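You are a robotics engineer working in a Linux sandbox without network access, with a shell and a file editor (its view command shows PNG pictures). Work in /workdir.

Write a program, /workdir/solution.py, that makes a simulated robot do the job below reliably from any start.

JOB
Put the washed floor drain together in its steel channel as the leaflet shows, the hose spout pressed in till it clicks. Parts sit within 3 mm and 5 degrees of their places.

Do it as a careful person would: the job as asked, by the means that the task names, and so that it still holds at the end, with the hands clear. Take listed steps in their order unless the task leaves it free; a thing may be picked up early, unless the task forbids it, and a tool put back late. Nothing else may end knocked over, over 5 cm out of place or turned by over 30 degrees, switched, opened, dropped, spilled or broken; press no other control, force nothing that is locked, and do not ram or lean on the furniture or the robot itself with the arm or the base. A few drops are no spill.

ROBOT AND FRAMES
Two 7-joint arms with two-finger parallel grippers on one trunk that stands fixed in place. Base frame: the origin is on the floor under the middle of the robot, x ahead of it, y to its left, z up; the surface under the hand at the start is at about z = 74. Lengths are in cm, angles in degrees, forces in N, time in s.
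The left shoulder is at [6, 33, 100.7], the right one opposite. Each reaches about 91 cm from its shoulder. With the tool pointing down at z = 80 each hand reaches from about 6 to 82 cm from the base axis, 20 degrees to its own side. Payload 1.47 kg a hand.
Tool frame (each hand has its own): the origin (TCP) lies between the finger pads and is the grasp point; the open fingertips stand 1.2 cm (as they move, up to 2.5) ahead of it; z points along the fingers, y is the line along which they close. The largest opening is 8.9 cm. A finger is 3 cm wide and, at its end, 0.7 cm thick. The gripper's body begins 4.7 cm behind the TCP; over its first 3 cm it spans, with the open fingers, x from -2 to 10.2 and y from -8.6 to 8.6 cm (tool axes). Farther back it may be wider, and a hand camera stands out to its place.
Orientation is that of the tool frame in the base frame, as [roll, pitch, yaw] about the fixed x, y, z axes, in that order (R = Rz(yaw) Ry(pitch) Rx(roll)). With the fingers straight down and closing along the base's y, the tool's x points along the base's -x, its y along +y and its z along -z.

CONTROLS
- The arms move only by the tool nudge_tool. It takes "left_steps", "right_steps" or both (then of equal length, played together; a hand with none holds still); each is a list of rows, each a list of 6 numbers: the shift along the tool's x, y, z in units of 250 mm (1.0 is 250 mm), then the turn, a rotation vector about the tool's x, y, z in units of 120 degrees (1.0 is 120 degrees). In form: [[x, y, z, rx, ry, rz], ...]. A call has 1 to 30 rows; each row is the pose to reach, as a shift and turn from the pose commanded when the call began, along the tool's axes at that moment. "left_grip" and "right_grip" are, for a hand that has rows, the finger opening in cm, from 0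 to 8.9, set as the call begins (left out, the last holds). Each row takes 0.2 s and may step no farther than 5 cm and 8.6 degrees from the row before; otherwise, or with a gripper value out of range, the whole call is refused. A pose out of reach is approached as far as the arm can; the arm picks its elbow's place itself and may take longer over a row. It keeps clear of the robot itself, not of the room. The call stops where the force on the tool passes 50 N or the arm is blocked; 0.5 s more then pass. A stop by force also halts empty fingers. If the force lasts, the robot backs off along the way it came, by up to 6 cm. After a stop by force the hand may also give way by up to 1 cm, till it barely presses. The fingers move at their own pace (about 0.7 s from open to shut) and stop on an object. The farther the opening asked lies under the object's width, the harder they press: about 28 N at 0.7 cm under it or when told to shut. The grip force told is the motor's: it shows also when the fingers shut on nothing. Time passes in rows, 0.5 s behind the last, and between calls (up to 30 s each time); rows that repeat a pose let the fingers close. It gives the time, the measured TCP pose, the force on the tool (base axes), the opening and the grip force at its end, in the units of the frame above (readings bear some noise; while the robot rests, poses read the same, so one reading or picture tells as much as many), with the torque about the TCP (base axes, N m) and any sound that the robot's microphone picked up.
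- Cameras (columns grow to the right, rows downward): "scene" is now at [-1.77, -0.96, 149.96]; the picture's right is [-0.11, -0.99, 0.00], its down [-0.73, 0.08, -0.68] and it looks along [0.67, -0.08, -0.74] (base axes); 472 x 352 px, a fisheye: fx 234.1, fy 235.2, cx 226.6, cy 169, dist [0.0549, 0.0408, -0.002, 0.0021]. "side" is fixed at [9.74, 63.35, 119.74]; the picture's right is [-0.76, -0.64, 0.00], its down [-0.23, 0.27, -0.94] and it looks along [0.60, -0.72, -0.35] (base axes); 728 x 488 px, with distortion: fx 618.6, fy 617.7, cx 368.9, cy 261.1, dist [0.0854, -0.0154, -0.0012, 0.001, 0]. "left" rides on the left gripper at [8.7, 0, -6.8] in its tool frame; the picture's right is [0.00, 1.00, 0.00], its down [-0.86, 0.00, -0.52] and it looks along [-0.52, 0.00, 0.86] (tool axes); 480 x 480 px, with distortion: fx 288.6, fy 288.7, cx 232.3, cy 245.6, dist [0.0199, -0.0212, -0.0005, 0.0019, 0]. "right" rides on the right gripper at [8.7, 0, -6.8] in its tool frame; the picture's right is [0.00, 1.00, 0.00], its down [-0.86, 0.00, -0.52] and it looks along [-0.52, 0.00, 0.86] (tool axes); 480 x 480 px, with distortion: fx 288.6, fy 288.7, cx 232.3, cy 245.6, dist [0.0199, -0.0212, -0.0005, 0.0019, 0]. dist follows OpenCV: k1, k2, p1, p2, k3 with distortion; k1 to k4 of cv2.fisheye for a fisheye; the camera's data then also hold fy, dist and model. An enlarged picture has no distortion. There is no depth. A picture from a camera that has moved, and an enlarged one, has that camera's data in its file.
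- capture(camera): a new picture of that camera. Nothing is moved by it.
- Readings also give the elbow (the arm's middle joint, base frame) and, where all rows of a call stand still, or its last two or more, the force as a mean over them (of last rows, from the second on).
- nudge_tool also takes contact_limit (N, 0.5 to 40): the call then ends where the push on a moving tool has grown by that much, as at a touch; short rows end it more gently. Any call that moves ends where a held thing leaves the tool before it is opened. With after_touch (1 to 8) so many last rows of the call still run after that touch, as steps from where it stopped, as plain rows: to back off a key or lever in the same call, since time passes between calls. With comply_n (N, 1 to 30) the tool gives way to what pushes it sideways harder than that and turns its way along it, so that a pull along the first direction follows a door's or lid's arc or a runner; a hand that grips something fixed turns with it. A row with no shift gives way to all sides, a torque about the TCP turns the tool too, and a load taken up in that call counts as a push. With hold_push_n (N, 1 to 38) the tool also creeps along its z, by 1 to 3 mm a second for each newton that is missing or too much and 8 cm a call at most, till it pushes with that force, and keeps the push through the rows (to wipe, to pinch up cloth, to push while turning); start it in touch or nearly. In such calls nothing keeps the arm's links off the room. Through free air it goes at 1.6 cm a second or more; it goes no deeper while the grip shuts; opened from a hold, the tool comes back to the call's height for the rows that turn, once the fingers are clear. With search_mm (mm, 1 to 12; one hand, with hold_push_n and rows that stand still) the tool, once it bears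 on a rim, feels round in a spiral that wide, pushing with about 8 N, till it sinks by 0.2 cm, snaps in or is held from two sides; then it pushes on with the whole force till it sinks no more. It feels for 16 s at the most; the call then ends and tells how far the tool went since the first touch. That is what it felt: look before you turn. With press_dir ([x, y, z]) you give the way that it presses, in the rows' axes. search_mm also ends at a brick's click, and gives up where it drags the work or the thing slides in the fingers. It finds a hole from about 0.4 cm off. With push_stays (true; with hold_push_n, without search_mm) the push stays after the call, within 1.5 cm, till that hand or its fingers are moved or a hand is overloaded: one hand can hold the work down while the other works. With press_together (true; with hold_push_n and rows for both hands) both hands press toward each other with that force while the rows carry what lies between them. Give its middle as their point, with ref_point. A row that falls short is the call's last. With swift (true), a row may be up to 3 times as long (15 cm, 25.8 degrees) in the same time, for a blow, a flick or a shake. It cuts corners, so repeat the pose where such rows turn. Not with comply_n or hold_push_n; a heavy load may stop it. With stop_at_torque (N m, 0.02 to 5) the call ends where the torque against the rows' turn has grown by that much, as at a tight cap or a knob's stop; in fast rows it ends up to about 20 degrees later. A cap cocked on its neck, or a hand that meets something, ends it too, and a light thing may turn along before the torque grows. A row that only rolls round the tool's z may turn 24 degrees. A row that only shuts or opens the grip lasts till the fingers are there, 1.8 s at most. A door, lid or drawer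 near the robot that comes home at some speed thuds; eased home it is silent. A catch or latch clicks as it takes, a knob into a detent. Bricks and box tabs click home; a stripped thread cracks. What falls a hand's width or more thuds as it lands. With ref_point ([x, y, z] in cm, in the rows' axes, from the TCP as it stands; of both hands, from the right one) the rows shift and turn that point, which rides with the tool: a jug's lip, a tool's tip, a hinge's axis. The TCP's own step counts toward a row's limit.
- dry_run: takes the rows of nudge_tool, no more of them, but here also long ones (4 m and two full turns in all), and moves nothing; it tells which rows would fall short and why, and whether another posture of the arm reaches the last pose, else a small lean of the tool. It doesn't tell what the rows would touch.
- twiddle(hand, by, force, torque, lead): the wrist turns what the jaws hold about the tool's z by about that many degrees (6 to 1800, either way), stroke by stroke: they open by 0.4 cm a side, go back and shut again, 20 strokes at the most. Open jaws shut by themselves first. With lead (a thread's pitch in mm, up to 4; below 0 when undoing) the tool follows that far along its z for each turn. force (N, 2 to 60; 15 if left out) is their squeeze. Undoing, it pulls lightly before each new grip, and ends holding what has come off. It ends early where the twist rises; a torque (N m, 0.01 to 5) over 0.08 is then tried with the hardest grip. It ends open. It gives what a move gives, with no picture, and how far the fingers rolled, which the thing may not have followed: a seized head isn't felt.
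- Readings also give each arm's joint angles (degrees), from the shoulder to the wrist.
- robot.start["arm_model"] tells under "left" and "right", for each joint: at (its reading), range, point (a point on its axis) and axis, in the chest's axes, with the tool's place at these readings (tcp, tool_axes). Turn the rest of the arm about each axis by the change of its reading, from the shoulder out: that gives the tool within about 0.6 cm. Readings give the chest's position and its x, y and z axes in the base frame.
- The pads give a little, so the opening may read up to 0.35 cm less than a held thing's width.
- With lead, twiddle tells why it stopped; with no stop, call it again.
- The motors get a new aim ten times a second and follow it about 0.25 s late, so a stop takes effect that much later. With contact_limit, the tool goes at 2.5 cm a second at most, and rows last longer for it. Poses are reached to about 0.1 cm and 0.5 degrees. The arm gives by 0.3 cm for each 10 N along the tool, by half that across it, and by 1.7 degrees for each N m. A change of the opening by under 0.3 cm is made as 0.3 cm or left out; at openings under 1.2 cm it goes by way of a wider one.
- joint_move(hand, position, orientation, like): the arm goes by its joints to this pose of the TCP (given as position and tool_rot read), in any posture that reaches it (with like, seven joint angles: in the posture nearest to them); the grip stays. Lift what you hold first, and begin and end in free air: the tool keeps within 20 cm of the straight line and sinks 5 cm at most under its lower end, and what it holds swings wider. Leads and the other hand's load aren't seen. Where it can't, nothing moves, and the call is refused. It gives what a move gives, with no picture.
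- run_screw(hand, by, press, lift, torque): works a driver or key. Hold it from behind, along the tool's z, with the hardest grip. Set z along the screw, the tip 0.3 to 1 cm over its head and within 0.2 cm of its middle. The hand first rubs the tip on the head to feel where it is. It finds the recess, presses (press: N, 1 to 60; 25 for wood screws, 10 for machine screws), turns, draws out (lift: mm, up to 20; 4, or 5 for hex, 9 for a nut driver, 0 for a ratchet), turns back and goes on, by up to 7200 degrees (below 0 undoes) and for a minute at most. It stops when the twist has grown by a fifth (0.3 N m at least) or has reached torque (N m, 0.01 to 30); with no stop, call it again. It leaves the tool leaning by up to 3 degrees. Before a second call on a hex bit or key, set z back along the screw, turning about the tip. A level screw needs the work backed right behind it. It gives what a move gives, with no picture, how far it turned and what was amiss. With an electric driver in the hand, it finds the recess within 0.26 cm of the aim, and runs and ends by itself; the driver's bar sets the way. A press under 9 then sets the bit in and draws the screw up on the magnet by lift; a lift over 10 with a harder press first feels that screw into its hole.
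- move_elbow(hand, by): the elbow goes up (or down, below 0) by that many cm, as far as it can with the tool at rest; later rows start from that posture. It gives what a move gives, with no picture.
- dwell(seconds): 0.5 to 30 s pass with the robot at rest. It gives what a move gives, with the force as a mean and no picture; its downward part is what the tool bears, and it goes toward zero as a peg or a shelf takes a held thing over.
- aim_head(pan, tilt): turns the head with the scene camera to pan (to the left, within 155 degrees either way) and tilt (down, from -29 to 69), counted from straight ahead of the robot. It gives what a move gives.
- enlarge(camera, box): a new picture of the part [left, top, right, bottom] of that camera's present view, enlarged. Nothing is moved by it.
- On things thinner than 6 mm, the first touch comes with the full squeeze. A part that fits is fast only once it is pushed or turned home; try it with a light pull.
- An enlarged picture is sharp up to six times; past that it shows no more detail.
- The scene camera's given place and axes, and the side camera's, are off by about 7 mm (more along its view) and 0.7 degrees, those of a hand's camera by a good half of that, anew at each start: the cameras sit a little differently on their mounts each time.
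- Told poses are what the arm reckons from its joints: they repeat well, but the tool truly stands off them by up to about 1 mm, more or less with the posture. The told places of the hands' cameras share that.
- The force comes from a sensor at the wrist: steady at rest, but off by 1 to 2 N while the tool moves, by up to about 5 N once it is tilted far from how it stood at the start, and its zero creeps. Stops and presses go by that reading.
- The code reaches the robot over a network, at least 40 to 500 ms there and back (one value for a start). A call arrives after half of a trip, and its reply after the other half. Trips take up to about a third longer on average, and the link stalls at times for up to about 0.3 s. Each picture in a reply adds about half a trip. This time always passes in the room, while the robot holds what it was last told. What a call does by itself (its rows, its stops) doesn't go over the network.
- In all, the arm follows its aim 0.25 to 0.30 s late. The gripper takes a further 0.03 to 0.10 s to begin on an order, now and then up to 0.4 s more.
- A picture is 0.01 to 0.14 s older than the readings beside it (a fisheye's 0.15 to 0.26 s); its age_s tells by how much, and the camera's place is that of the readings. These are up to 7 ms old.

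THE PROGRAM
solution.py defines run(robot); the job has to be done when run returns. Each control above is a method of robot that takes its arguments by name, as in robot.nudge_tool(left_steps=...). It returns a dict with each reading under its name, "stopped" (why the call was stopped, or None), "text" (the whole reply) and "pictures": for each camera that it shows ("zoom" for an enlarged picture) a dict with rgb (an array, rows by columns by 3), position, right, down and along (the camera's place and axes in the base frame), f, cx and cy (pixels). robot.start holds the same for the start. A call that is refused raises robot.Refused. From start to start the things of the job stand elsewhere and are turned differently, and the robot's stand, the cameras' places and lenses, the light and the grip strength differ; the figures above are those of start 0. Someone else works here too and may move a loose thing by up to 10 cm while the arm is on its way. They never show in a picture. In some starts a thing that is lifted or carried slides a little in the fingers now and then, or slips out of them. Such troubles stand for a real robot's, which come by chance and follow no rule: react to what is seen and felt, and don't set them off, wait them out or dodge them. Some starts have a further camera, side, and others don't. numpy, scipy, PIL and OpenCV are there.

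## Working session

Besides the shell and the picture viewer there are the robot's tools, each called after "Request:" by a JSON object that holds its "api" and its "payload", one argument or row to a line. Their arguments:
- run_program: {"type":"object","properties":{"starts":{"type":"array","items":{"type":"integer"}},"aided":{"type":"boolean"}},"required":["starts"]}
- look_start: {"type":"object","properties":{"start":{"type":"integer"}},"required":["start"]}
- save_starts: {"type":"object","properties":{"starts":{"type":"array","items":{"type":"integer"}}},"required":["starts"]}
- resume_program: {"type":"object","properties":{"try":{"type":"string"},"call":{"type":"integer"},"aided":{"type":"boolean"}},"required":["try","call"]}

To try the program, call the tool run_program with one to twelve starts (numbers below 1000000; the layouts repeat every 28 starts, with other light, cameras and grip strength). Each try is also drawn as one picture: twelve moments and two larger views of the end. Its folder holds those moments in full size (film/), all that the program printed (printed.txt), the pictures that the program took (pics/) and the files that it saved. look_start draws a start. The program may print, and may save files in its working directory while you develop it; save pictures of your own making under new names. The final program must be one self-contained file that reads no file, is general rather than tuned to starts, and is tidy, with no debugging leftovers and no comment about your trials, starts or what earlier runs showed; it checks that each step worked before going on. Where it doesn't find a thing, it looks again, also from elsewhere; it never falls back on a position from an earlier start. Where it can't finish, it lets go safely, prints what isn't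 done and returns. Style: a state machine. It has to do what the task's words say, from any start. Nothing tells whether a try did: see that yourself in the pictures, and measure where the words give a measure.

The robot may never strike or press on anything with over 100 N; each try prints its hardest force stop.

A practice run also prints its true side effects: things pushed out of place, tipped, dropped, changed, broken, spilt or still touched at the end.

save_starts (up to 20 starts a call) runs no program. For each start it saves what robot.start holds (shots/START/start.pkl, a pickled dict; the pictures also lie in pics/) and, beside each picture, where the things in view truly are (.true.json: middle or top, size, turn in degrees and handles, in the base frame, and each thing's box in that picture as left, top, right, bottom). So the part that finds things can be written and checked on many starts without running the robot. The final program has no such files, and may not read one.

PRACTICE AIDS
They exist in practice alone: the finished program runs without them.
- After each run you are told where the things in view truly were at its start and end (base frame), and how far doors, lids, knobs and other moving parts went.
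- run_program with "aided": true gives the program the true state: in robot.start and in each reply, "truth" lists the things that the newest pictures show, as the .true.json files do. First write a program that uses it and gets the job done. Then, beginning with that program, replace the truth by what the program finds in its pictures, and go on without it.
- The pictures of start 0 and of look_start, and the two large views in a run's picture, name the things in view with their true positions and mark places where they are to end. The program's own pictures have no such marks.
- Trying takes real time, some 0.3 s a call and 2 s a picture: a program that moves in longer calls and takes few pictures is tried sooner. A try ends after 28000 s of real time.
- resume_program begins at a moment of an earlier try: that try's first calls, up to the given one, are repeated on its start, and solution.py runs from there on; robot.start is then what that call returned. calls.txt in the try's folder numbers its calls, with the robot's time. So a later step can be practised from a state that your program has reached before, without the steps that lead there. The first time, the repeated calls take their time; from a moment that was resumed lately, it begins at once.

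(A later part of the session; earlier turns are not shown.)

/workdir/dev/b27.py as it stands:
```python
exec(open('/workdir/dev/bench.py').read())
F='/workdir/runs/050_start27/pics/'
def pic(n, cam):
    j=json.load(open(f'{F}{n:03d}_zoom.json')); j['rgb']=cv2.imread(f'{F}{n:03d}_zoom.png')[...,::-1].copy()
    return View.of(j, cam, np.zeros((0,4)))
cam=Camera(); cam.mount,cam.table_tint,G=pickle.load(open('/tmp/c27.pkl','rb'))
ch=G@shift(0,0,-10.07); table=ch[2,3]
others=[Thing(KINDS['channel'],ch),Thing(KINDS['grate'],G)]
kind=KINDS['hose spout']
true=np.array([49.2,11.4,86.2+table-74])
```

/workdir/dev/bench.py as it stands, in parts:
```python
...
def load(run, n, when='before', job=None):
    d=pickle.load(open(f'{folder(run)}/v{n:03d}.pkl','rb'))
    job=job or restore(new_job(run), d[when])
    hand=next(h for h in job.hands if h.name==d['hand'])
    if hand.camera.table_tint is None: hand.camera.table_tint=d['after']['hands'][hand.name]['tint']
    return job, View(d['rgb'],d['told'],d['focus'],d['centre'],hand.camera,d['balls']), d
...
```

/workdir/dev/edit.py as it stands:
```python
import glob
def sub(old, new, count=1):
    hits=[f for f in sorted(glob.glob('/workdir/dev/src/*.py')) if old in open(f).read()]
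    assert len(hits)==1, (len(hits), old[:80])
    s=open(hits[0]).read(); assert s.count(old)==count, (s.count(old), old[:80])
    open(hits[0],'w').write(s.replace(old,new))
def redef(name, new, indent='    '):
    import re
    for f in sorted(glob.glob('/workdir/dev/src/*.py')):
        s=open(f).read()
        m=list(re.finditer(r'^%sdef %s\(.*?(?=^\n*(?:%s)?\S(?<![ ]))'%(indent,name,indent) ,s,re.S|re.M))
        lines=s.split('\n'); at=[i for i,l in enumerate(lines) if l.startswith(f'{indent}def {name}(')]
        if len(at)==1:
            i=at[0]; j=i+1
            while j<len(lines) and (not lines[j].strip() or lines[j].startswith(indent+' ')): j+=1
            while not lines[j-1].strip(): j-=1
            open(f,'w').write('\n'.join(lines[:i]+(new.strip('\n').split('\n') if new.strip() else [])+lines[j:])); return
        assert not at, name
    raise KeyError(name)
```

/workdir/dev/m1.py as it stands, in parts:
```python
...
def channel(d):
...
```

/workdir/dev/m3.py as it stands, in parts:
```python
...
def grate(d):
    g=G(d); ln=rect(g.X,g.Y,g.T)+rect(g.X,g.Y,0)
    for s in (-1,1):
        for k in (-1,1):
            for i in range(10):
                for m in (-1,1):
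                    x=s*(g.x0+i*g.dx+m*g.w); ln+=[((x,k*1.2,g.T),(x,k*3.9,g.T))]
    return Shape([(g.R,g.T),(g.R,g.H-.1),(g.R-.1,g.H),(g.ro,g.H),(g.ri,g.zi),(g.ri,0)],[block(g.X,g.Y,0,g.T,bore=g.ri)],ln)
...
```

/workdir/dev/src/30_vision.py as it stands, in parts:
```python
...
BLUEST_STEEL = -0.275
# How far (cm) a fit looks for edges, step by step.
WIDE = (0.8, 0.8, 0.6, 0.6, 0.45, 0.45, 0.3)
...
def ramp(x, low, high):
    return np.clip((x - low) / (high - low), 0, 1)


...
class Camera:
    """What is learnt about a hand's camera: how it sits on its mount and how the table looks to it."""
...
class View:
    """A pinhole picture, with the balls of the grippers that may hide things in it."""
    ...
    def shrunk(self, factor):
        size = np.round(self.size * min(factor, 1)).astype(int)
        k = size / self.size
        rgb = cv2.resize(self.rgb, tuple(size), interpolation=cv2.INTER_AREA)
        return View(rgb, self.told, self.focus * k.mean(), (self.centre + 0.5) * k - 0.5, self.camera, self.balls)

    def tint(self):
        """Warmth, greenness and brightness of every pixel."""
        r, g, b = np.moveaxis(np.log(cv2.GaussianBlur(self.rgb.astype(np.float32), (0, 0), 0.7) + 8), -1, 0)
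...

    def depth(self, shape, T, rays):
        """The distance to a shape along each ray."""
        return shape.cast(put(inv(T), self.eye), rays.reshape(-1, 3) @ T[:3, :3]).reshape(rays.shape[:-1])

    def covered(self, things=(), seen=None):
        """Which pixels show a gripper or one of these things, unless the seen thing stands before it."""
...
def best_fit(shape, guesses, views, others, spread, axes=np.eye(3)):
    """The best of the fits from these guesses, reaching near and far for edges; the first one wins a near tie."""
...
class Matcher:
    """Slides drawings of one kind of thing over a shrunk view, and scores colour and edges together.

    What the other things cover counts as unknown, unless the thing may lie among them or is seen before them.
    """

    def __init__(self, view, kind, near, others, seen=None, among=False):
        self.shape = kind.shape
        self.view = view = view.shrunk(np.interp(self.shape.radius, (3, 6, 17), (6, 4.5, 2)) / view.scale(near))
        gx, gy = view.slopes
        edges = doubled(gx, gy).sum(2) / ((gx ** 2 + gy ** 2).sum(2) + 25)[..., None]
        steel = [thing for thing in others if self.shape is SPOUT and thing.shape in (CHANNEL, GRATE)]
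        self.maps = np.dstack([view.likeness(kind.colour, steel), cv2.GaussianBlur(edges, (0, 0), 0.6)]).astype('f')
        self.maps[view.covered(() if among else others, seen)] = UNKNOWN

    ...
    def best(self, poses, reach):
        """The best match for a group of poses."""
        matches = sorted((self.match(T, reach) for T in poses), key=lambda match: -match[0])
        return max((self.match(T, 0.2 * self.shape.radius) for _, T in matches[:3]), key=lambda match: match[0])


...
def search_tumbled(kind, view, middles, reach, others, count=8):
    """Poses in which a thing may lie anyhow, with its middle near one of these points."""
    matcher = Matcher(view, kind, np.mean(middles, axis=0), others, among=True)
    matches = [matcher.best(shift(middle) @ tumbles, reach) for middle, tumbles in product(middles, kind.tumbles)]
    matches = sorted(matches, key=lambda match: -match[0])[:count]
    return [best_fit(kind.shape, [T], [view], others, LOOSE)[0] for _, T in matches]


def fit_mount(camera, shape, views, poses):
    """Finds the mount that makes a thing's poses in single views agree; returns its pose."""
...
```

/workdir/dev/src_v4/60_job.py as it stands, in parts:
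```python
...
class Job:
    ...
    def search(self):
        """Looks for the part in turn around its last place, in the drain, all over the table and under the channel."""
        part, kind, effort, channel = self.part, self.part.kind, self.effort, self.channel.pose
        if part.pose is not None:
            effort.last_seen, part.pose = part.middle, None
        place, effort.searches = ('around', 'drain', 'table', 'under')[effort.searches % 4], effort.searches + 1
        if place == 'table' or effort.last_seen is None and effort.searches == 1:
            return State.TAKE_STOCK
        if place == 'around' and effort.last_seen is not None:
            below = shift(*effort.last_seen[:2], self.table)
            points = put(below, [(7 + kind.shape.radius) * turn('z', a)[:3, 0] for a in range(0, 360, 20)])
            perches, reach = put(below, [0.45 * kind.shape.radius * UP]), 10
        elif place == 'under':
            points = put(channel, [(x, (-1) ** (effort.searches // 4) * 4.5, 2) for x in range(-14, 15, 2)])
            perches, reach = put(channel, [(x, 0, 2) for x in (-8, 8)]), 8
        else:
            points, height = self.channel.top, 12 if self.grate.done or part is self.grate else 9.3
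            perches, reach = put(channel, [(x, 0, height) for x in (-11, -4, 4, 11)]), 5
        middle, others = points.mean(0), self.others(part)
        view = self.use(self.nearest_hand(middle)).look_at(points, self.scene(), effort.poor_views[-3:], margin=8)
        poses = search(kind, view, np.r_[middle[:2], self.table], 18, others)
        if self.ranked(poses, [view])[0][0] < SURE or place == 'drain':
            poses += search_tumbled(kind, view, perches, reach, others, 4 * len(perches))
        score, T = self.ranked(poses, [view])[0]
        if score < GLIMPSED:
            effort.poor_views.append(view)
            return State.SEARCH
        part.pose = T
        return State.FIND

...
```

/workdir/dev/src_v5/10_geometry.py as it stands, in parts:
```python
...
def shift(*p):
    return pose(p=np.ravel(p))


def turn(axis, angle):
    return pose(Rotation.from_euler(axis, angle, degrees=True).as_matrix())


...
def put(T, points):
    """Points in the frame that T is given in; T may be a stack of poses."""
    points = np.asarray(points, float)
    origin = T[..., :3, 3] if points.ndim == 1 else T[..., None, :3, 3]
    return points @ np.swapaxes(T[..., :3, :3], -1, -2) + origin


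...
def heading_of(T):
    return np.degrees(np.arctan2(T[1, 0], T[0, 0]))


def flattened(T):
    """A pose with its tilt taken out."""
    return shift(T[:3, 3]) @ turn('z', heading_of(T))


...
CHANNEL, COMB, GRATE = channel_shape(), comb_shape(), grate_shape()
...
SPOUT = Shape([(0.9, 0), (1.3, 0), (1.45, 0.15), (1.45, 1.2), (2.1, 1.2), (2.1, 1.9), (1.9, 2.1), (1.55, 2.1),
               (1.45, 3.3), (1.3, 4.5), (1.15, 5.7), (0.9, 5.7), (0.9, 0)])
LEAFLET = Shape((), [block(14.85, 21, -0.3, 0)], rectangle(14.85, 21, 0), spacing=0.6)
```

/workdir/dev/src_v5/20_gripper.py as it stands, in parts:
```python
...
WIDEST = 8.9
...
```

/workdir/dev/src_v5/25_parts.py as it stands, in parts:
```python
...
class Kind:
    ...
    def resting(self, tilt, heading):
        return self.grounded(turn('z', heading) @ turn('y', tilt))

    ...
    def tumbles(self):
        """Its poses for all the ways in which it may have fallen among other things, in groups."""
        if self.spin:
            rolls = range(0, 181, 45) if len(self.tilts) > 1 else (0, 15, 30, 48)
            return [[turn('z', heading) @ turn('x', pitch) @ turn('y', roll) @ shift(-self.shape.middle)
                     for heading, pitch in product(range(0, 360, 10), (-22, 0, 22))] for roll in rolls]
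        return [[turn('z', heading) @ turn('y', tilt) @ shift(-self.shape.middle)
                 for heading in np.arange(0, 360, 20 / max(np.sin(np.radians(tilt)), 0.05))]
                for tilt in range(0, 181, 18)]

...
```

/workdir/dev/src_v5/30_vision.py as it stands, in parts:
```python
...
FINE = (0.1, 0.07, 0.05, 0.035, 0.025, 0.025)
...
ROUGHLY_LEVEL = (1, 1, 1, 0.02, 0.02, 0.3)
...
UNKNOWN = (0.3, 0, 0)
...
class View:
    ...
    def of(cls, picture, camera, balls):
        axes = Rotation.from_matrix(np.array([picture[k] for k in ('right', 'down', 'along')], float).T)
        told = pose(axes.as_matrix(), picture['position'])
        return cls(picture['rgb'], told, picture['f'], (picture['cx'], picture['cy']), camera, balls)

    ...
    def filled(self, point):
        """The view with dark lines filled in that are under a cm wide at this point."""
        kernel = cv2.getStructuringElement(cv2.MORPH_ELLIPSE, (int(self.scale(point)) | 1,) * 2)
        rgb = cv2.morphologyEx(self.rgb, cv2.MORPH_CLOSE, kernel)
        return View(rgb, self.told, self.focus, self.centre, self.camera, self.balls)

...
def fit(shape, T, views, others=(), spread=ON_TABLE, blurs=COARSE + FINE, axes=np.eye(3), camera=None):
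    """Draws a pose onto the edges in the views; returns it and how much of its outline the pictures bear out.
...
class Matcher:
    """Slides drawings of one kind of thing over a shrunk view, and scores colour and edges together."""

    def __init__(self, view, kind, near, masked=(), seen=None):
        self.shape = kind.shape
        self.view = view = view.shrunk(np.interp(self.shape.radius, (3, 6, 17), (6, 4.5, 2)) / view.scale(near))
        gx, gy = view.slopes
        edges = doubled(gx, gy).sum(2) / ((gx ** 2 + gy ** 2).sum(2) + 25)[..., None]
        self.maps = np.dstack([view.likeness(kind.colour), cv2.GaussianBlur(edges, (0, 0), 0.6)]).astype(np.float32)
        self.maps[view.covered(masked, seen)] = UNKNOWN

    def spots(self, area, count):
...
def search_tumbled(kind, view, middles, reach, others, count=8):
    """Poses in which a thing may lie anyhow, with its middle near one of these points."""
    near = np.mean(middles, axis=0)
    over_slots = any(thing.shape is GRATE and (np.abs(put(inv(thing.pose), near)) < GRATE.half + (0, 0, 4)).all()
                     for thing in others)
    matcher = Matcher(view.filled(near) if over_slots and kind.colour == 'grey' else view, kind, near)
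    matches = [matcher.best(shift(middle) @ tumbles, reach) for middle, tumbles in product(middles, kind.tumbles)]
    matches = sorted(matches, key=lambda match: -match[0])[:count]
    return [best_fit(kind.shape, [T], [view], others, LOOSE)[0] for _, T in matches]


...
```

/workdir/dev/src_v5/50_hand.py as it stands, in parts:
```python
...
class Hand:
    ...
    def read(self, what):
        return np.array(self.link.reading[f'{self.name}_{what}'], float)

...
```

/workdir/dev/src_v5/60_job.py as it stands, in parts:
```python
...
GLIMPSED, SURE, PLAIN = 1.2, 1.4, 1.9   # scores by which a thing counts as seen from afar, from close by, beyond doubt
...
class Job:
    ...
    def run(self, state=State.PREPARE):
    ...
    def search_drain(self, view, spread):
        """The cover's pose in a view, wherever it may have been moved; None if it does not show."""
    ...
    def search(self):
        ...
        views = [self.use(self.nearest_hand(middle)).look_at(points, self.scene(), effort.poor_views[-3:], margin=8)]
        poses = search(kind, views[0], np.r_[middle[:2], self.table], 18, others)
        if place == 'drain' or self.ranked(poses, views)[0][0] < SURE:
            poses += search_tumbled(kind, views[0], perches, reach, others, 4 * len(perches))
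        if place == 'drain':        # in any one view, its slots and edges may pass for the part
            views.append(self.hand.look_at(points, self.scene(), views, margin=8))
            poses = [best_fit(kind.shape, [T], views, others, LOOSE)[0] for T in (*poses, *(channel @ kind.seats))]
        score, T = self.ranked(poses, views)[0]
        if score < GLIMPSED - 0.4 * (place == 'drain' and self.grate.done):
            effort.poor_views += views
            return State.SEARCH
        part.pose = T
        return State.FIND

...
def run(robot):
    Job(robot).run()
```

View /tmp/o.png

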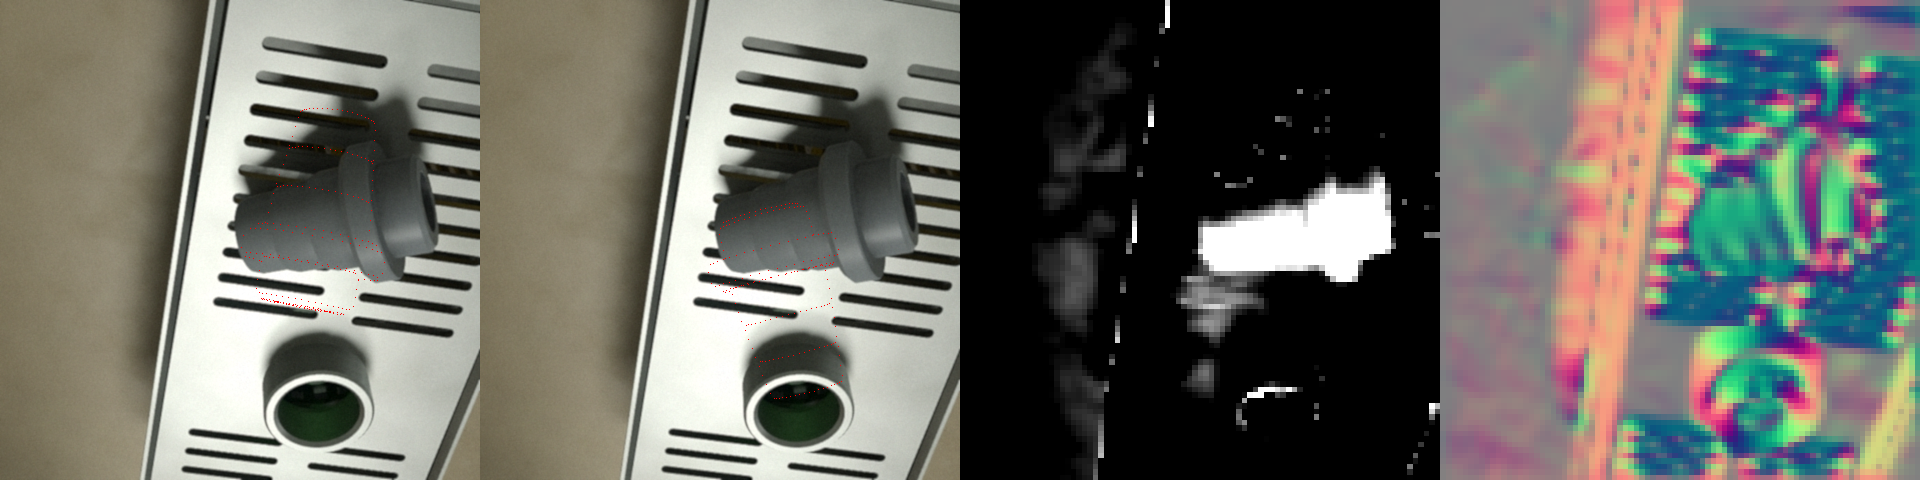

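```bash
cd /workdir && rm -r dev/src && cp -r dev/src_v5 dev/src && python - <<'EOF'
exec(open('/workdir/dev/edit.py').read())
redef('filled','')
sub('''                     for heading, pitch in''','''                     for heading, pitch in''')
sub('''    def depth(self, shape, T, rays):''','''    def unlike(self, steel):
        """How surely each pixel shows something else than these steel things: it lies beside them, or is bluer."""
        warmth, inside = self.tint()[0][..., 0] - self.camera.table_tint[0], self.covered(steel) & ~self.covered()
        usual = np.clip(np.median(warmth[inside]) if inside.any() else 0, *STEEL_WARMTH)
        return np.where(inside, ramp(usual - warmth, 0.01, 0.04), 1)

    def depth(self, shape, T, rays):''')
sub('''# How far (cm) a fit looks for edges''','''STEEL_WARMTH = (-0.275, -0.22)
# How far (cm) a fit looks for edges''')
sub('''    """Slides drawings of one kind of thing over a shrunk view, and scores colour and edges together."""

    def __init__(self, view, kind, near, masked=(), seen=None):''','''    """Slides drawings of one kind of thing over a shrunk view, and scores colour and edges together.

    What the other things cover counts as unknown, unless the thing may lie among them or is seen before them.
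    """

    def __init__(self, view, kind, near, others, seen=None, among=False):''')
sub('''        self.maps[view.covered(masked, seen)] = UNKNOWN''','''        if self.shape is SPOUT:     # the grate is grey as well, and its slots would pass for the spout's ribs
            unlike = view.unlike([thing for thing in others if thing.shape in (CHANNEL, GRATE)])
            self.maps *= np.dstack([unlike] + 2 * [cv2.dilate(unlike, np.ones((3, 3)))])
        self.maps[view.covered(() if among else others, seen)] = UNKNOWN''')
sub('''    near = np.mean(middles, axis=0)
    over_slots = any(thing.shape is GRATE and (np.abs(put(inv(thing.pose), near)) < GRATE.half + (0, 0, 4)).all()
                     for thing in others)
    matcher = Matcher(view.filled(near) if over_slots and kind.colour == 'grey' else view, kind, near)
''','''    matcher = Matcher(view, kind, np.mean(middles, axis=0), others, among=True)
''')
sub('''self.camera, self.balls)


    def tint''','''self.camera, self.balls)

    def tint''')
EOF
(python /tmp/t32.py a > /tmp/a.txt 2>&1 & python /tmp/t32.py b > /tmp/b.txt 2>&1; wait); cat /tmp/a.txt /tmp/b.txt
```

```text
(581, 585) true 1.98 best 2.01 d0.1 a1 false 1.32 d1.3 a50
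(590, 593) true 1.89 best 1.90 d0.0 a1 false 1.55 d0.7 a13
(623, 620) true 1.70 best 1.70 d0.0 a0 false 1.09 d0.6 a18
(598, 590) true 1.40 best 1.42 d0.5 a7 false 1.22 d1.1 a38
596 true 1.91 best 1.93 d0.1 a0 false 1.28 d1.2 a74
711 true 1.44 best 1.37 d1.3 a95 false 1.37 d1.3 a95
842 true 2.09 best 2.15 d0.1 a1 false 1.63 d0.6 a17
844 true 2.26 best 2.22 d0.1 a0 false 1.93 d0.6 a21
880 true 2.21 best 2.19 d0.1 a1 false 1.69 d0.5 a34
741 true 1.58 best 1.58 d0.1 a0 false 1.27 d1.7 a110
(251, 252) true 2.00 best 2.03 d0.0 a1 false 1.45 d0.2 a175
(252, 251) true 2.00 best 2.03 d0.1 a1 false 1.44 d0.2 a176
(254, 255) true 1.90 best 1.91 d0.0 a0 false 1.44 d0.6 a16
(262, 263) true 1.85 best 1.86 d0.0 a1 false 1.29 d0.6 a20
(263, 262) true 1.85 best 1.88 d0.0 a1 false 1.30 d0.2 a176
```

```bash
cd /workdir && python - <<'EOF'
exec(open('/workdir/dev/edit.py').read())
sub('''        if score < GLIMPSED - 0.4 * (place == 'drain' and self.grate.done):''','''        if score < GLIMPSED:''')
EOF
cat dev/resume.py; cat dev/build.sh; ls dev; cat dev/dev*.py | head -150; sed -n '548,580p' runs/050_start27/calls.txt; head -80 runs/050_start27/calls.txt | tr '\n' ';'
```

```text
# resume.py RUN CALL STATE [hook.py] -> builds solution.py that continues from that snapshot (state: find/plan/inspect/check/press/next_part)
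import sys, pickle, zlib, base64, glob, os, numpy as np
run=glob.glob(f'/workdir/runs/{sys.argv[1]}*')[0]; call=int(sys.argv[2]); name=sys.argv[3]
start=pickle.load(open(run+'/start.pkl','rb'))
start['pictures']={k:dict(v,rgb=v['rgb']*0) for k,v in start['pictures'].items() if k in('left','right')}
snap=pickle.load(open(sorted(f for f in glob.glob(f'{run}/s*_{name}.pkl') if int(os.path.basename(f)[1:4])<=call)[-1],'rb'))
open('/tmp/res.py','w').write('RESUME = %r\n'%base64.b64encode(zlib.compress(pickle.dumps((start,snap,name,call)))).decode()+(open(sys.argv[4]).read() if len(sys.argv)>4 else ''))
os.system('/workdir/dev/build.sh dev /tmp/res.py'); print(run)
#!/bin/sh
# build.sh final | dev [extra.py]
cd /workdir
cat dev/src/*.py > /tmp/solution.py
[ "$1" = dev ] && cat dev/debug_tail.py $2 >> /tmp/solution.py
cp /tmp/solution.py solution.py
python -m pyflakes solution.py 2>/dev/null | head; python -c "import ast;ast.parse(open('solution.py').read())"; wc -l solution.py
b2.py
b27.py
bench.py
build.sh
cams0.pkl
cr.pkl
debug_tail.py
drops.py
drops2.py
e1.py
e2.py
e3.py
e4.py
e5.py
e6.py
e7.py
e8.py
e9.py
edit.py
final_v1.py
final_v2.py
geo0.py
lib0.py
lib1.py
lib2.py
m1.pkl
m1.py
m1b.pkl
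m1b.py
m1c.pkl
m1c.py
m2.py
m3.py
m4.py
m5.py
metro.py
resume.py
s1.py
s2.py
sheet.py
slips.py
src
src_v1
src_v2
src_v3
src_v4
src_v5
t1.py
t10.py
t11.py
t12.py
t2.py
t3.py
t4.py
t5.py
t6.py
t7.py
t8.py
t9.py
548 1214.0 s move_elbow
549 1214.2 s enlarge
550 1223.8 s nudge_tool
551 1224.0 s enlarge
552 1226.2 s nudge_tool
553 1227.4 s move_elbow
554 1229.5 s nudge_tool
555 1229.7 s enlarge
556 1237.0 s nudge_tool
557 1239.2 s nudge_tool
558 1239.3 s enlarge
559 1245.9 s nudge_tool
560 1249.2 s nudge_tool
561 1252.3 s nudge_tool
562 1253.7 s move_elbow
563 1253.9 s enlarge
564 1259.0 s nudge_tool
565 1259.1 s enlarge
566 1266.1 s nudge_tool
567 1268.7 s nudge_tool
568 1268.8 s enlarge
569 1277.5 s nudge_tool
570 1277.7 s enlarge
571 1281.9 s nudge_tool
572 1284.4 s nudge_tool
573 1284.6 s enlarge
574 1289.0 s nudge_tool
575 1290.0 s move_elbow
576 1292.9 s nudge_tool
577 1294.2 s move_elbow
578 1294.3 s enlarge
579 1297.3 s nudge_tool
580 1299.8 s nudge_tool
1 3.3 s joint_move;2 4.5 s dwell;3 7.8 s joint_move;4 9.0 s dwell;5 10.3 s aim_head;6 10.5 s enlarge;7 13.6 s nudge_tool;8 14.9 s move_elbow;9 17.1 s nudge_tool;10 18.2 s move_elbow;11 18.4 s enlarge;12 20.6 s nudge_tool;13 22.9 s nudge_tool;14 24.2 s move_elbow;15 26.3 s nudge_tool;16 27.7 s move_elbow;17 29.8 s nudge_tool;18 31.0 s move_elbow;19 31.2 s enlarge;20 36.8 s nudge_tool;21 38.9 s nudge_tool;22 40.4 s move_elbow;23 41.7 s aim_head;24 41.8 s enlarge;25 45.8 s nudge_tool;26 46.0 s enlarge;27 49.0 s nudge_tool;28 50.2 s move_elbow;29 53.4 s nudge_tool;30 53.5 s enlarge;31 59.3 s nudge_tool;32 60.5 s move_elbow;33 62.1 s aim_head;34 62.3 s enlarge;35 66.5 s nudge_tool;36 67.7 s move_elbow;37 67.9 s enlarge;38 71.1 s nudge_tool;39 72.3 s move_elbow;40 75.5 s nudge_tool;41 76.7 s move_elbow;42 76.8 s enlarge;43 82.0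 s nudge_tool;44 84.5 s nudge_tool;45 84.7 s enlarge;46 88.7 s nudge_tool;47 91.1 s nudge_tool;48 91.2 s enlarge;49 95.6 s nudge_tool;50 98.1 s nudge_tool;51 100.7 s nudge_tool;52 100.8 s enlarge;53 104.8 s nudge_tool;54 107.2 s nudge_tool;55 107.3 s enlarge;56 111.7 s nudge_tool;57 114.2 s nudge_tool;58 114.4 s enlarge;59 119.1 s nudge_tool;60 120.2 s move_elbow;61 123.1 s nudge_tool;62 124.9 s move_elbow;63 127.5 s nudge_tool;64 129.8 s nudge_tool;65 129.9 s enlarge;66 134.2 s nudge_tool;67 136.5 s nudge_tool;68 136.7 s enlarge;69 141.8 s nudge_tool;70 144.9 s nudge_tool;71 145.1 s enlarge;72 148.8 s nudge_tool;73 151.0 s nudge_tool;74 151.1 s enlarge;75 155.4 s nudge_tool;76 155.6 s enlarge;77 179.7 s nudge_tool;78 182.4 s nudge_tool;79 183.5 s move_elbow;80 183.6 s enlarge;cat: 'dev/dev*.py': No such file or directory
```

```bash
cd /workdir && cmp solution.py dev/final_v2.py && echo "solution.py = final_v2"; diff -r dev/src_v5 dev/src; cat dev/debug_tail.py
```

```text
solution.py = final_v2
diff -r dev/src_v5/30_vision.py dev/src/30_vision.py
6a7
> STEEL_WARMTH = (-0.275, -0.22)
79,84d79
<     def filled(self, point):
<         """The view with dark lines filled in that are under a cm wide at this point."""
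<         kernel = cv2.getStructuringElement(cv2.MORPH_ELLIPSE, (int(self.scale(point)) | 1,) * 2)
<         rgb = cv2.morphologyEx(self.rgb, cv2.MORPH_CLOSE, kernel)
<         return View(rgb, self.told, self.focus, self.centre, self.camera, self.balls)
< 
104a100,105
>     def unlike(self, steel):
>         """How surely each pixel shows something else than these steel things: it lies beside them, or is bluer."""
>         warmth, inside = self.tint()[0][..., 0] - self.camera.table_tint[0], self.covered(steel) & ~self.covered()
>         usual = np.clip(np.median(warmth[inside]) if inside.any() else 0, *STEEL_WARMTH)
>         return np.where(inside, ramp(usual - warmth, 0.01, 0.04), 1)
> 
210c211,214
<     """Slides drawings of one kind of thing over a shrunk view, and scores colour and edges together."""
---
>     """Slides drawings of one kind of thing over a shrunk view, and scores colour and edges together.
> 
>     What the other things cover counts as unknown, unless the thing may lie among them or is seen before them.
>     """
212c216
<     def __init__(self, view, kind, near, masked=(), seen=None):
---
>     def __init__(self, view, kind, near, others, seen=None, among=False):
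218c222,225
<         self.maps[view.covered(masked, seen)] = UNKNOWN
---
>         if self.shape is SPOUT:     # the grate is grey as well, and its slots would pass for the spout's ribs
>             unlike = view.unlike([thing for thing in others if thing.shape in (CHANNEL, GRATE)])
>             self.maps *= np.dstack([unlike] + 2 * [cv2.dilate(unlike, np.ones((3, 3)))])
>         self.maps[view.covered(() if among else others, seen)] = UNKNOWN
279,282c286
<     near = np.mean(middles, axis=0)
<     over_slots = any(thing.shape is GRATE and (np.abs(put(inv(thing.pose), near)) < GRATE.half + (0, 0, 4)).all()
<                      for thing in others)
<     matcher = Matcher(view.filled(near) if over_slots and kind.colour == 'grey' else view, kind, near)
---
>     matcher = Matcher(view, kind, np.mean(middles, axis=0), others, among=True)
diff -r dev/src_v5/60_job.py dev/src/60_job.py
582c582
<         if score < GLIMPSED - 0.4 * (place == 'drain' and self.grate.done):
---
>         if score < GLIMPSED:


# ======== dev only
import pickle, time, os, traceback
np.set_printoptions(precision=2, suppress=True, linewidth=170)
_N = {'floor drain leaflet': 'leaflet', 'drain channel': 'channel', 'drain seal': 'seal', 'drain grate': 'grate'}
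MAX_TROUBLES, MAX_REAL = 10, 4200
_D = dict(h='left', pending=[], n=0, job=None, log=open('log.txt', 'w'), t0=time.time(), state='', fits=[])
def _log(*a):
    print(*a, file=_D['log'], flush=True)
def _snapshot(job):
    return dict(things=[(t.kind.name, t.pose, t.seat, t.done) for t in (job.leaflet, job.channel, *job.parts)], table=job.table,
                part=job.parts.index(job.part) if job.part else None, hand=job.hand.name, calibrated=job.calibrated,
                hands={h.name: dict(mount=h.camera.mount, tint=h.camera.table_tint, bias=h.bias, load=bool(h.load), asked=h.asked,
                                    grip=h.grip and (h.grip.pose, h.grip.width, h.grip.final, h.grip.cost), pose=h.pose, q=h.posture) for h in job.hands})
def _restore(job, snap):
    for t, (_, t.pose, t.seat, t.done) in zip((job.leaflet, job.channel, *job.parts), snap['things']): pass
    job.table, job.calibrated, job.rounds = snap['table'], snap['calibrated'], 1
    job.part = None if snap['part'] is None else job.parts[snap['part']]
    for h in job.hands:
        d = snap['hands'][h.name]
        h.camera.mount, h.camera.table_tint, h.bias, h.asked = d['mount'], d['tint'], d['bias'], d['asked']
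        h.load, h.grip = job.part if d['load'] else None, d['grip'] and Grip(*d['grip'])
        if h.name == snap['hand']: job.hand = h
def _flush():
    job = _D['job']
    for n, view, truth, hand, before in _D['pending']:
        img = view.rgb.copy(); text = ''
        for t in job.others():
            try:
                for u, v in view.outline(t.shape, t.pose, job.others(t))[1]:
                    img[int(v + .5), int(u + .5)] = (255, 0, 0) if t is job.part else (0, 255, 255)
            except Exception:
                pass
            near = [x for x in truth or [] if _N.get(x['name'], x['name']) == t.kind.name]
            if near and (t is job.part or t is job.channel or _D['state'] == 'take_stock'):
                x = min(near, key=lambda x: norm(t.middle - x['centre']))
                c = put(t.pose, t.shape.cloud)
                text += ' | %s e%s tilt %.0f/%d' % (t.kind.name[-6:], t.middle - x['centre'], angle_between(t.pose[:3, 2], UP), x['tilt'])
        cv2.putText(img, '%d %s %s' % (n, _D['state'], hand), (4, 16), 0, 0.55, (255, 0, 255), 2)
        cv2.imwrite('v%03d.jpg' % n, img[..., ::-1], [1, 92])
        pickle.dump(dict(rgb=view.rgb, told=view.told, focus=view.focus, centre=view.centre, balls=view.balls, hand=hand, truth=truth,
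                         state=_D['state'], before=before, after=_snapshot(job)), open('v%03d.pkl' % n, 'wb'))
        _log('    v%d' % n, ' '.join(_D['fits'][-14:]), text)
        _D['fits'] = []
    _D['pending'] = []
_fit, _judge, _look, _call, _best = fit, judge, Hand.look, Link.call, best_fit
def best_fit(*a, **k):
    was = _D.get("judging"); _D["judging"] = True
    r = _best(*a, **k)
    _D["judging"] = was; _D["fits"].append("%.2f" % r[1])
    return r
def fit(*a, **k):
    r = _fit(*a, **k)
    if not _D.get('judging'): _D['fits'].append('%.2f' % r[1])
    return r
def judge(*a, **k):
    _D['judging'] = True
    r = _judge(*a, **k)
    _D['judging'] = False
    _D['fits'].append('J%.2f' % r)
    return r
def look(self, *a, **k):
    view = _look(self, *a, **k)
    _D['pending'].append((_D['n'], view, self.link.reading.get('truth'), self.name, _snapshot(_D['job']))); _D['n'] += 1
    return view
Hand.look = look
def call(self, control, **k):
    if control != 'enlarge': _flush()
    r = _call(self, control, **k)
    _D['calls'] = _D.get('calls', 0) + 1
    if control != 'enlarge':
        h = _D['h'] = k.get('hand') or ('left' if 'left_steps' in k else 'right' if 'right_steps' in k else _D['h'])
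        heard = [l for l in r['text'].split('\n') if 'heard' in l]
        _log('  c%d %s %s n%d%s t%.0f' % (_D['calls'], control[:5], h[0], len(k.get(h + '_steps', [])), ' L%g' % k['contact_limit'] if 'contact_limit' in k else '', r['clock']),
             np.array(r[h + '_position']), 'F', np.round(r[h + '_contact_force'], 1), 'w', r[h + '_width'], r[h + '_grip_force'], 'q', np.round(r[h + '_joint angles']).astype(int), (r['stopped'] or '').replace('the force on the tool changed by as much as was asked', 'TOUCH').replace('stopped in ', '')[:90], *heard)
    return r
Link.call = call
def _wrap(name):
    inner = getattr(Job, name)
    def outer(self):
        _D['job'], _D['state'] = self, name
        _D['same'] = _D.get('same', 0) + 1 if name in ('find', 'take_stock', 'survey', 'search') else 0
        if time.time() - _D['t0'] > MAX_REAL or _D["same"] > 24: raise SystemError('dev abort')
        _log('%s %s real %.0f call %d' % (name.upper(), self.part.kind.name if self.part else '', time.time() - _D['t0'], _D.get('calls', 0)))
        pickle.dump(_snapshot(self), open('s%03d_%s.pkl' % (_D.get('calls', 0), name), 'wb'))
        try:
            r = inner(self)
            if name in ('plan', 'inspect') and self.move.grip:
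                m = self.move; _log('  ->', m.state.name, m.hand.name, 'cost %.2f' % m.cost, 'grip', m.grip.pose[:3, 3], 'lean %.0f' % angle_between(m.grip.pose[:3, 2], -UP), 'w', m.grip.width)
            if name == 'calibrate':
                _log('  table', self.table, [(h.name, h.camera.mount[:3, 3], rotation_vector(np.eye(4), h.camera.mount), h.bias) for h in self.hands])
            return r
        except Trouble as e:
            _log('  TROUBLE', e); _D['troubles'] = _D.get('troubles', 0) + 1
            if _D['troubles'] > MAX_TROUBLES: raise SystemError('dev abort: ' + str(e))
            raise
        finally:
            _flush()
    setattr(Job, name, outer)
for _s in State:
    if _s is not State.END: _wrap(_s.name.lower())
def run(robot):
    state = State.PREPARE
    if 'RESUME' in globals():
        import base64, zlib
        start, snap, name, _D['calls'] = pickle.loads(zlib.decompress(base64.b64decode(RESUME)))
        class Proxy:
            def __getattr__(self, k): return start if k == 'start' else getattr(robot, k)
        job = Job(Proxy()); job.link.reading.update(robot.start); _restore(job, snap); state = State[name.upper()]
    else:
        job, start = Job(robot), dict(robot.start)
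    pickle.dump(start, open('start.pkl', 'wb'))
    try:
        _D['job'] = job
        if 'HOOK' in globals(): HOOK(job, state)
        else: job.run(state)
    except Exception:
        print(traceback.format_exc()[-(60 if 'dev abort' in traceback.format_exc() else 900):])
    print('real %.0f s, calls %d, pictures %d' % (time.time() - _D['t0'], _D.get('calls', 0), _D['n']))
```

Request:
{"api": "save_starts", "payload": {
  "starts": [27]
}}

```text
shots/27: start.pkl, pics/000_scene.true.json, pics/000_right.true.json, pics/000_left.true.json, pics/000_side.true.json
```

```bash
cd /workdir && cat > /tmp/t36.py <<'EOF'
exec(open('/workdir/dev/b27.py').read())
import os
pics=sorted(int(f.split('_')[0]) for f in os.listdir(F) if f.endswith('zoom.png'))
calls=[int(l.split()[0]) for l in open(F+'../calls.txt') if 'enlarge' in l]
for p,c in zip(pics,calls):
    if p<115 or 560<p<600: print(p,c,pic(p,cam).told[:3,3])
EOF
python /tmp/t36.py; ls runs/*/s*_inspect.pkl | wc -l; for d in runs/04[0-8]*; do grep -H "INSPECT hose spout" $d/log.txt | tail -1; done
```

```text
7 6 [ -1.41   0.   150.46]
13 11 [ 51.92  20.   122.79]
23 19 [ 51.88 -20.06 122.82]
29 24 [ -1.61   1.84 150.46]
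32 26 [ 59.02 -37.44 121.48]
37 30 [ 58.99  37.54 121.52]
42 34 [ -1.6   -1.81 150.46]
46 37 [ 50.99  23.87 120.32]
52 42 [ 51.05 -24.01 120.31]
56 45 [ 46.47  -5.56 112.56]
60 48 [ 25.62  10.55 112.47]
66 52 [ 58.16  14.71 112.59]
70 55 [ 37.95  26.59 112.55]
74 58 [ 26.04   6.26 112.55]
83 65 [ 42.11  27.07 112.5 ]
86 68 [ 26.09   6.26 112.47]
91 71 [ 58.1    6.22 112.53]
94 74 [ 50.46  24.74 112.59]
97 76 [ 37.89  -5.56 112.5 ]
102 80 [ 46.3   46.59 122.81]
107 84 [ 46.12 -46.7  122.75]
113 89 [62.87 24.27 94.72]
565 512 [ 49.5   12.51 107.75]
566 513 [52.05 -8.75 89.55]
568 515 [ 50.01  10.78 104.17]
569 516 [52.05 -8.75 89.55]
578 525 [ 50.55   9.33 101.51]
581 528 [ 45.58  26.87 111.57]
585 531 [ 45.17  -3.45 112.05]
587 533 [44.85 -3.32 96.51]
590 536 [ 48.93  24.48 112.03]
593 539 [ 45.19  -3.48 112.  ]
596 542 [ 62.46   6.92 106.69]
598 544 [ 51.08  23.88 120.4 ]
735
runs/041_start17/log.txt:INSPECT hose spout real 1191 call 403
runs/041_start42/log.txt:INSPECT hose spout real 1320 call 430
runs/041_start43/log.txt:INSPECT hose spout real 1399 call 450
runs/041_start44/log.txt:INSPECT hose spout real 1292 call 402
runs/041_start46/log.txt:INSPECT hose spout real 1473 call 479
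runs/041_start47/log.txt:INSPECT hose spout real 1453 call 506
runs/041_start48/log.txt:INSPECT hose spout real 1096 call 360
runs/041_start49/log.txt:INSPECT hose spout real 1132 call 369
runs/041_start50/log.txt:INSPECT hose spout real 1093 call 371
runs/041_start51/log.txt:INSPECT hose spout real 1104 call 372
runs/041_start52/log.txt:INSPECT hose spout real 1291 call 431
runs/041_start53/log.txt:INSPECT hose spout real 1147 call 392
runs/048_start13/log.txt:INSPECT hose spout real 1366 call 678
runs/048_start37/log.txt:INSPECT hose spout real 1887 call 859
```

```bash
cd /workdir && cat > /tmp/mk27.py <<'EOF'
exec(open('/workdir/dev/b27.py').read())
import zlib,base64,os
start=pickle.load(open('/workdir/shots/27/start.pkl','rb'))
job=Job(NS(start=start)); left,right=job.hands
for h,n in ((left,13),(right,23)): h.camera.table_tint=np.median(pic(n,h.camera).tint()[0][100:300].reshape(-1,2),axis=0)
ref=None
for h,ns in ((right,(56,60,66,70,74)),(left,(83,86,91,94,97))):
    views=[pic(n,h.camera) for n in ns]
    job.channel.pose=shift(41,11.5,74)@turn('z',-10)
    poses=[job.search_drain(v,ROUGHLY_LEVEL) for v in views]
    T=fit_mount(h.camera,CHANNEL,views,poses)
    T,s=fit(CHANNEL,T,views,[],(1,1,1,.005,.005,.3),FINE,camera=h.camera); print(h.name,s,T[:3,3],heading_of(T),h.camera.mount[:3,3])
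    if ref is None: ref=T
    else: h.bias=ref[:3,3]-T[:3,3]
ch=flattened(ref)
things=[('leaflet',None,None,False),('channel',ch,None,False)]
for i,p in enumerate(job.parts):
    seat=p.kind.seats[-1 if i==5 else 0]
    things.append((p.kind.name,ch@seat,seat,True) if i<7 else (p.kind.name,shift(45,10,95),seat,False))
tr=json.load(open('/workdir/shots/27/pics/000_scene.true.json')); print([(x['name'],x.get('centre'),x.get('yaw',x.get('turn'))) for x in (tr if isinstance(tr,list) else tr['things']) if 'leaf' in x['name']])
v=View.of(dict(json.load(open(F+'042_zoom.json')),rgb=cv2.imread(F+'042_zoom.png')[...,::-1].copy()),Camera(),np.zeros((0,4)))
k=job.leaflet.kind; m=Matcher(v,k,np.array([85,0,74]),[])
rests=np.array([k.resting(*k.tilts,h) for h in range(-40,41,8)])
T,s=best_fit(LEAFLET,[m.best(shift(85,y,74+z)@rests,15)[1] for y,z in product((-25,0,25),(0,-2.5,2.5))],[v],[],(3,3,3,.02,.02,.3)); print('leaflet',s,put(T,LEAFLET.middle))
things[0]=('leaflet',shift(*T[:2,3],ch[2,3])@k.resting(*k.tilts,heading_of(T)),None,False)
snap=dict(things=things,table=ch[2,3],part=7,hand='left',calibrated=True,hands={h.name:dict(mount=h.camera.mount,tint=h.camera.table_tint,bias=h.bias,load=False,asked=3.2 if h is left else WIDEST,grip=None) for h in job.hands})
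start['pictures']={k:dict(v,rgb=v['rgb']*0) for k,v in start['pictures'].items() if k in('left','right')}
open('/tmp/res.py','w').write('RESUME = %r\n'%base64.b64encode(zlib.compress(pickle.dumps((start,snap,'recover',528)))).decode()+'''
def HOOK(job, state):
    job.lost = True
    job.run(state)
''')
EOF
python /tmp/mk27.py && dev/build.sh dev /tmp/res.py
```

```text
right 0.5798688962669325 [40.92 11.5  74.  ] -9.297656966109315 [-0.2  -0.18 -0.09]
left 0.5049656613177176 [40.98 11.44 73.97] -9.848844999051908 [-0.09 -0.49  0.37]
[]
leaflet 0.7490691583153914 [89.84 23.79 87.25]
2306 solution.py
```

Request:
{"api": "resume_program", "payload": {
  "try": "050_start27",
  "call": 528,
  "aided": true
}}

```text
start 27: the program ran to its end; ended at 1327 s after 84 calls; force stops 0; side effects: none; picture: runs/052_start27/film.png
truly, at the start (base frame, cm): drain channel middle [41.0, 11.5, 79.3], turned -10.0 degrees; drain seal middle [57.8, 33.2, 75.2], turned 178.0 degrees; odour trap middle [69.7, 6.3, 76.7], turned -144.0 degrees; dip tube middle [60.1, 45.3, 76.4], turned -88.0 degrees; hair basket middle [65.4, 18.2, 75.4], turned 63.0 degrees; hair comb middle [61.6, -36.6, 75.1], turned 111.0 degrees; hair comb middle [42.9, -14.1, 75.1], turned -109.0 degrees; drain grate middle [80.1, -17.4, 75.0], turned -87.0 degrees; hose spout middle [61.4, -19.1, 75.8], turned 121.0 degrees
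truly, at the end (base frame, cm): drain channel middle [41.0, 11.5, 79.3], turned -10.0 degrees; drain seal middle [41.0, 11.5, 78.9], turned 137.0 degrees; odour trap middle [41.0, 11.6, 78.3], turned -99.0 degrees; dip tube middle [41.1, 11.5, 79.4], turned -101.0 degrees; hair basket middle [41.1, 11.5, 82.4], turned 66.0 degrees; hair comb middle [49.7, 10.1, 82.6], turned 170.0 degrees; hair comb middle [32.3, 13.0, 82.6], turned -9.0 degrees; drain grate middle [41.0, 11.6, 85.0], turned -10.0 degrees; hose spout middle [41.0, 11.6, 87.7], turned -39.0 degrees
The hose spout sits within 0.2 mm and 0.1 degrees of its place.
The drain is put together.
real 1017 s, calls 612, pictures 25
```

```bash
cd /workdir && grep -v "^  c" runs/052_start27/log.txt | cut -c1-230
```

```text
RECOVER hose spout real 848 call 528
    v0 J0.64 J0.39 J0.21 0.33 0.56 0.56 J0.81 J1.63 J1.63 0.56  | hannel e[-0.1  -0.01  0.02] tilt 0/0
    v1 J0.43 J0.59 J0.46 0.35 0.27 0.53 J1.40 J1.05 J1.64 0.53 0.55  | hannel e[-0.1  -0.01  0.01] tilt 0/0
FIND hose spout real 858 call 534
SEARCH hose spout real 858 call 534
    v2 0.23 0.27 0.21 0.20 J0.78 J0.65 J0.74 J0.73  | hannel e[-0.1  -0.01  0.01] tilt 0/0
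SEARCH hose spout real 864 call 536
    v3 0.33 0.25 0.36 0.35 0.17 0.38 0.32 0.18 0.21 0.18 0.18 0.22 0.23 0.21  | hannel e[-0.1  -0.01  0.01] tilt 0/0
    v4 J1.56 J1.55 J1.55 J0.78 J1.57 J1.57 J0.75 J0.77 J0.71 J1.01 J0.78 J0.70 J0.59 J0.35  | hannel e[-0.1  -0.01  0.01] tilt 0/0 |  spout e[-0.02  0.   -0.17] tilt 102/103
FIND hose spout real 884 call 543
    v5 0.48 0.18 0.17 0.18 0.18 0.47 J1.70 J1.16 J0.81 J1.19 J1.02 J1.70  | hannel e[-0.1  -0.01  0.01] tilt 0/0 |  spout e[-0.09  0.03 -0.21] tilt 103/103
    v6 0.45 0.46 0.12 0.13 J1.81 J1.81 J0.94 J0.99  | hannel e[-0.1  -0.01  0.01] tilt 0/0 |  spout e[-0.05  0.02 -0.13] tilt 103/103
PLAN hose spout real 897 call 549
  -> PICK left cost 5.37 grip [0.93 0.   1.3 ] lean 105 w 4.2
PICK hose spout real 902 call 549
    v7 0.54  | hannel e[-0.1  -0.01  0.01] tilt 0/0 |  spout e[-0.06  0.05 -0.13] tilt 103/103
    v8 0.53  | hannel e[-0.1  -0.01  0.01] tilt 0/0 |  spout e[-0.03  0.06 -0.13] tilt 103/103
    v9 0.61  | hannel e[-0.1  -0.01  0.01] tilt 0/0 |  spout e[-0.03  0.02 -0.12] tilt 103/103
INSPECT hose spout real 917 call 559
  -> HAND_OVER left cost 5.45 grip [-0.    0.    3.72] lean 0 w 4.2
    v10 0.63  | hannel e[-0.1  -0.01  0.01] tilt 0/0 |  spout e[-0.09 -0.08 -0.07] tilt 104/103
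HAND_OVER hose spout real 919 call 560
    v11 0.62  | hannel e[-0.1  -0.01  0.01] tilt 0/0 |  spout e[-0.07  0.02 -0.11] tilt 31/30
    v12   | hannel e[-0.1  -0.01  0.01] tilt 0/0 |  spout e[-0.07  0.02 -0.11] tilt 31/30
    v13 0.64  | hannel e[-0.1  -0.01  0.01] tilt 0/0 |  spout e[-0.08  0.01 -0.09] tilt 30/30
    v14   | hannel e[-0.1  -0.01  0.01] tilt 0/0 |  spout e[-0.08  0.01 -0.09] tilt 30/30
INSPECT hose spout real 961 call 579
  -> SEAT right cost 0.37 grip [-0.06 -0.07  3.66] lean 1 w 4.2
    v15 0.67  | hannel e[-0.1  -0.01  0.01] tilt 0/0 |  spout e[-0.1   0.01 -0.01] tilt 30/30
SEAT hose spout real 962 call 580
    v16 0.62 0.66  | hannel e[-0.08  0.02 -0.01] tilt 0/0 |  spout e[-0.15 -0.05 -0.05] tilt 0/0
    v17   | hannel e[-0.08  0.02 -0.01] tilt 0/0 |  spout e[-0.15 -0.05 -0.05] tilt 0/0
    v18 0.66  | hannel e[-0.08  0.02 -0.01] tilt 0/0 |  spout e[-0.07 -0.01  0.  ] tilt 0/0
    v19 0.65 0.20  | hannel e[-0.08  0.02 -0.01] tilt 0/0 |  spout e[-0.04 -0.02  0.09] tilt 0/0
CHECK hose spout real 980 call 589
    v20   | hannel e[-0.08  0.02 -0.01] tilt 0/0 |  spout e[-0.04 -0.02  0.09] tilt 0/0
    v21 0.73 0.62  | hannel e[-0.03  0.04  0.07] tilt 0/0 |  spout e[-0.04 -0.03  0.02] tilt 0/0
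PRESS hose spout real 987 call 595
    v22 0.70  | hannel e[-0.09  0.06  0.01] tilt 0/0 |  spout e[-0.04 -0.03  0.02] tilt 0/0
CHECK hose spout real 1005 call 602
    v23   | hannel e[-0.09  0.06  0.01] tilt 0/0 |  spout e[-0.09 -0.04 -0.06] tilt 0/0
    v24 0.71 0.62  | hannel e[-0.05  0.09  0.08] tilt 0/0 |  spout e[-0.05 -0.   -0.01] tilt 0/0
NEXT_PART hose spout real 1011 call 608
PUSH_BACK hose spout real 1011 call 608
FINISH hose spout real 1011 call 608
```

View /workdir/runs/052_start27/film.png

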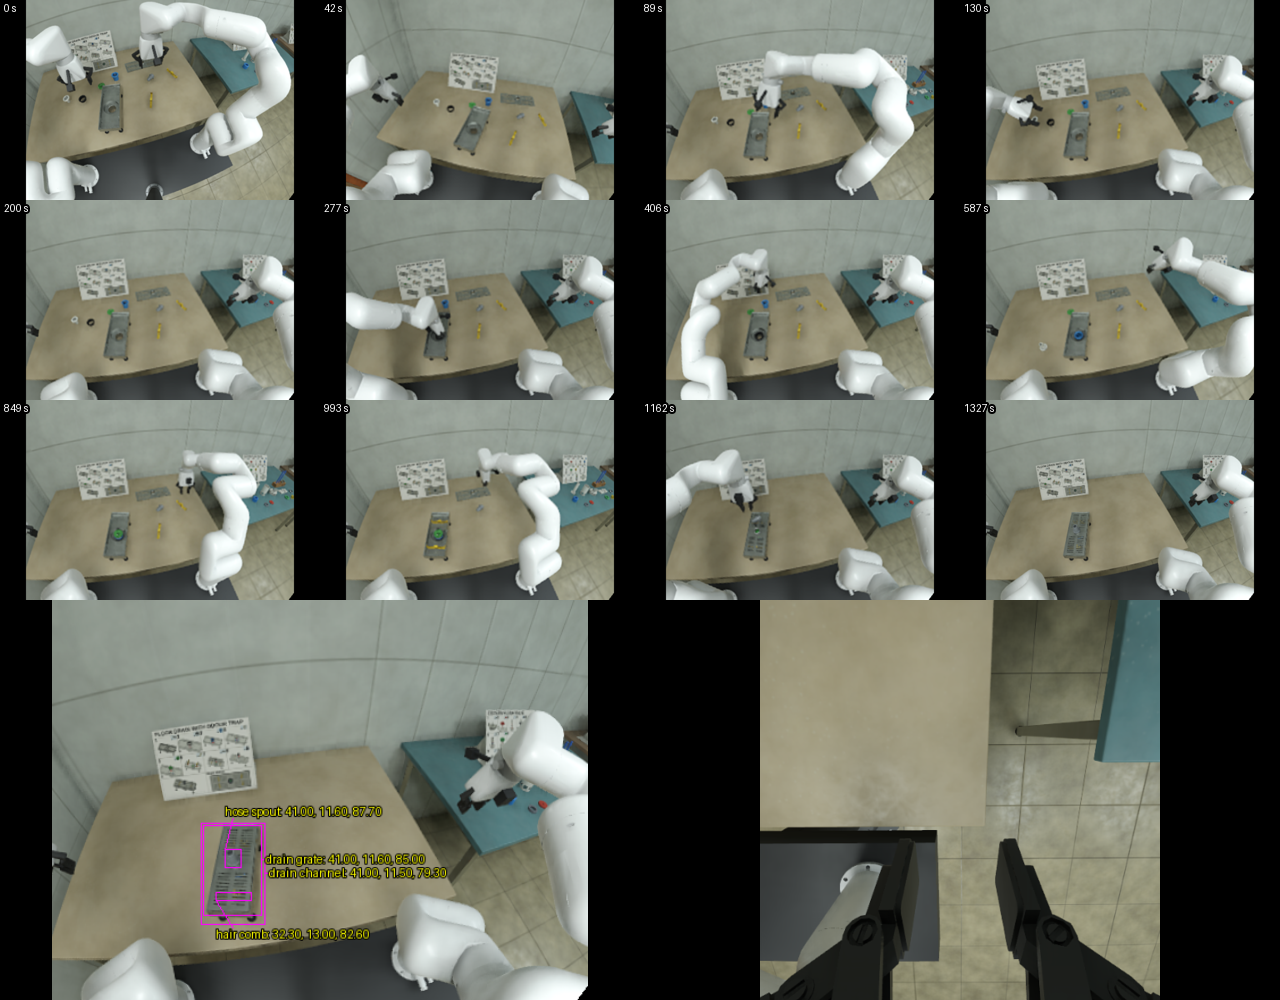

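```bash
cd /workdir
dev/build.sh dev dev/drops2.py
```

```text
2324 solution.py
```

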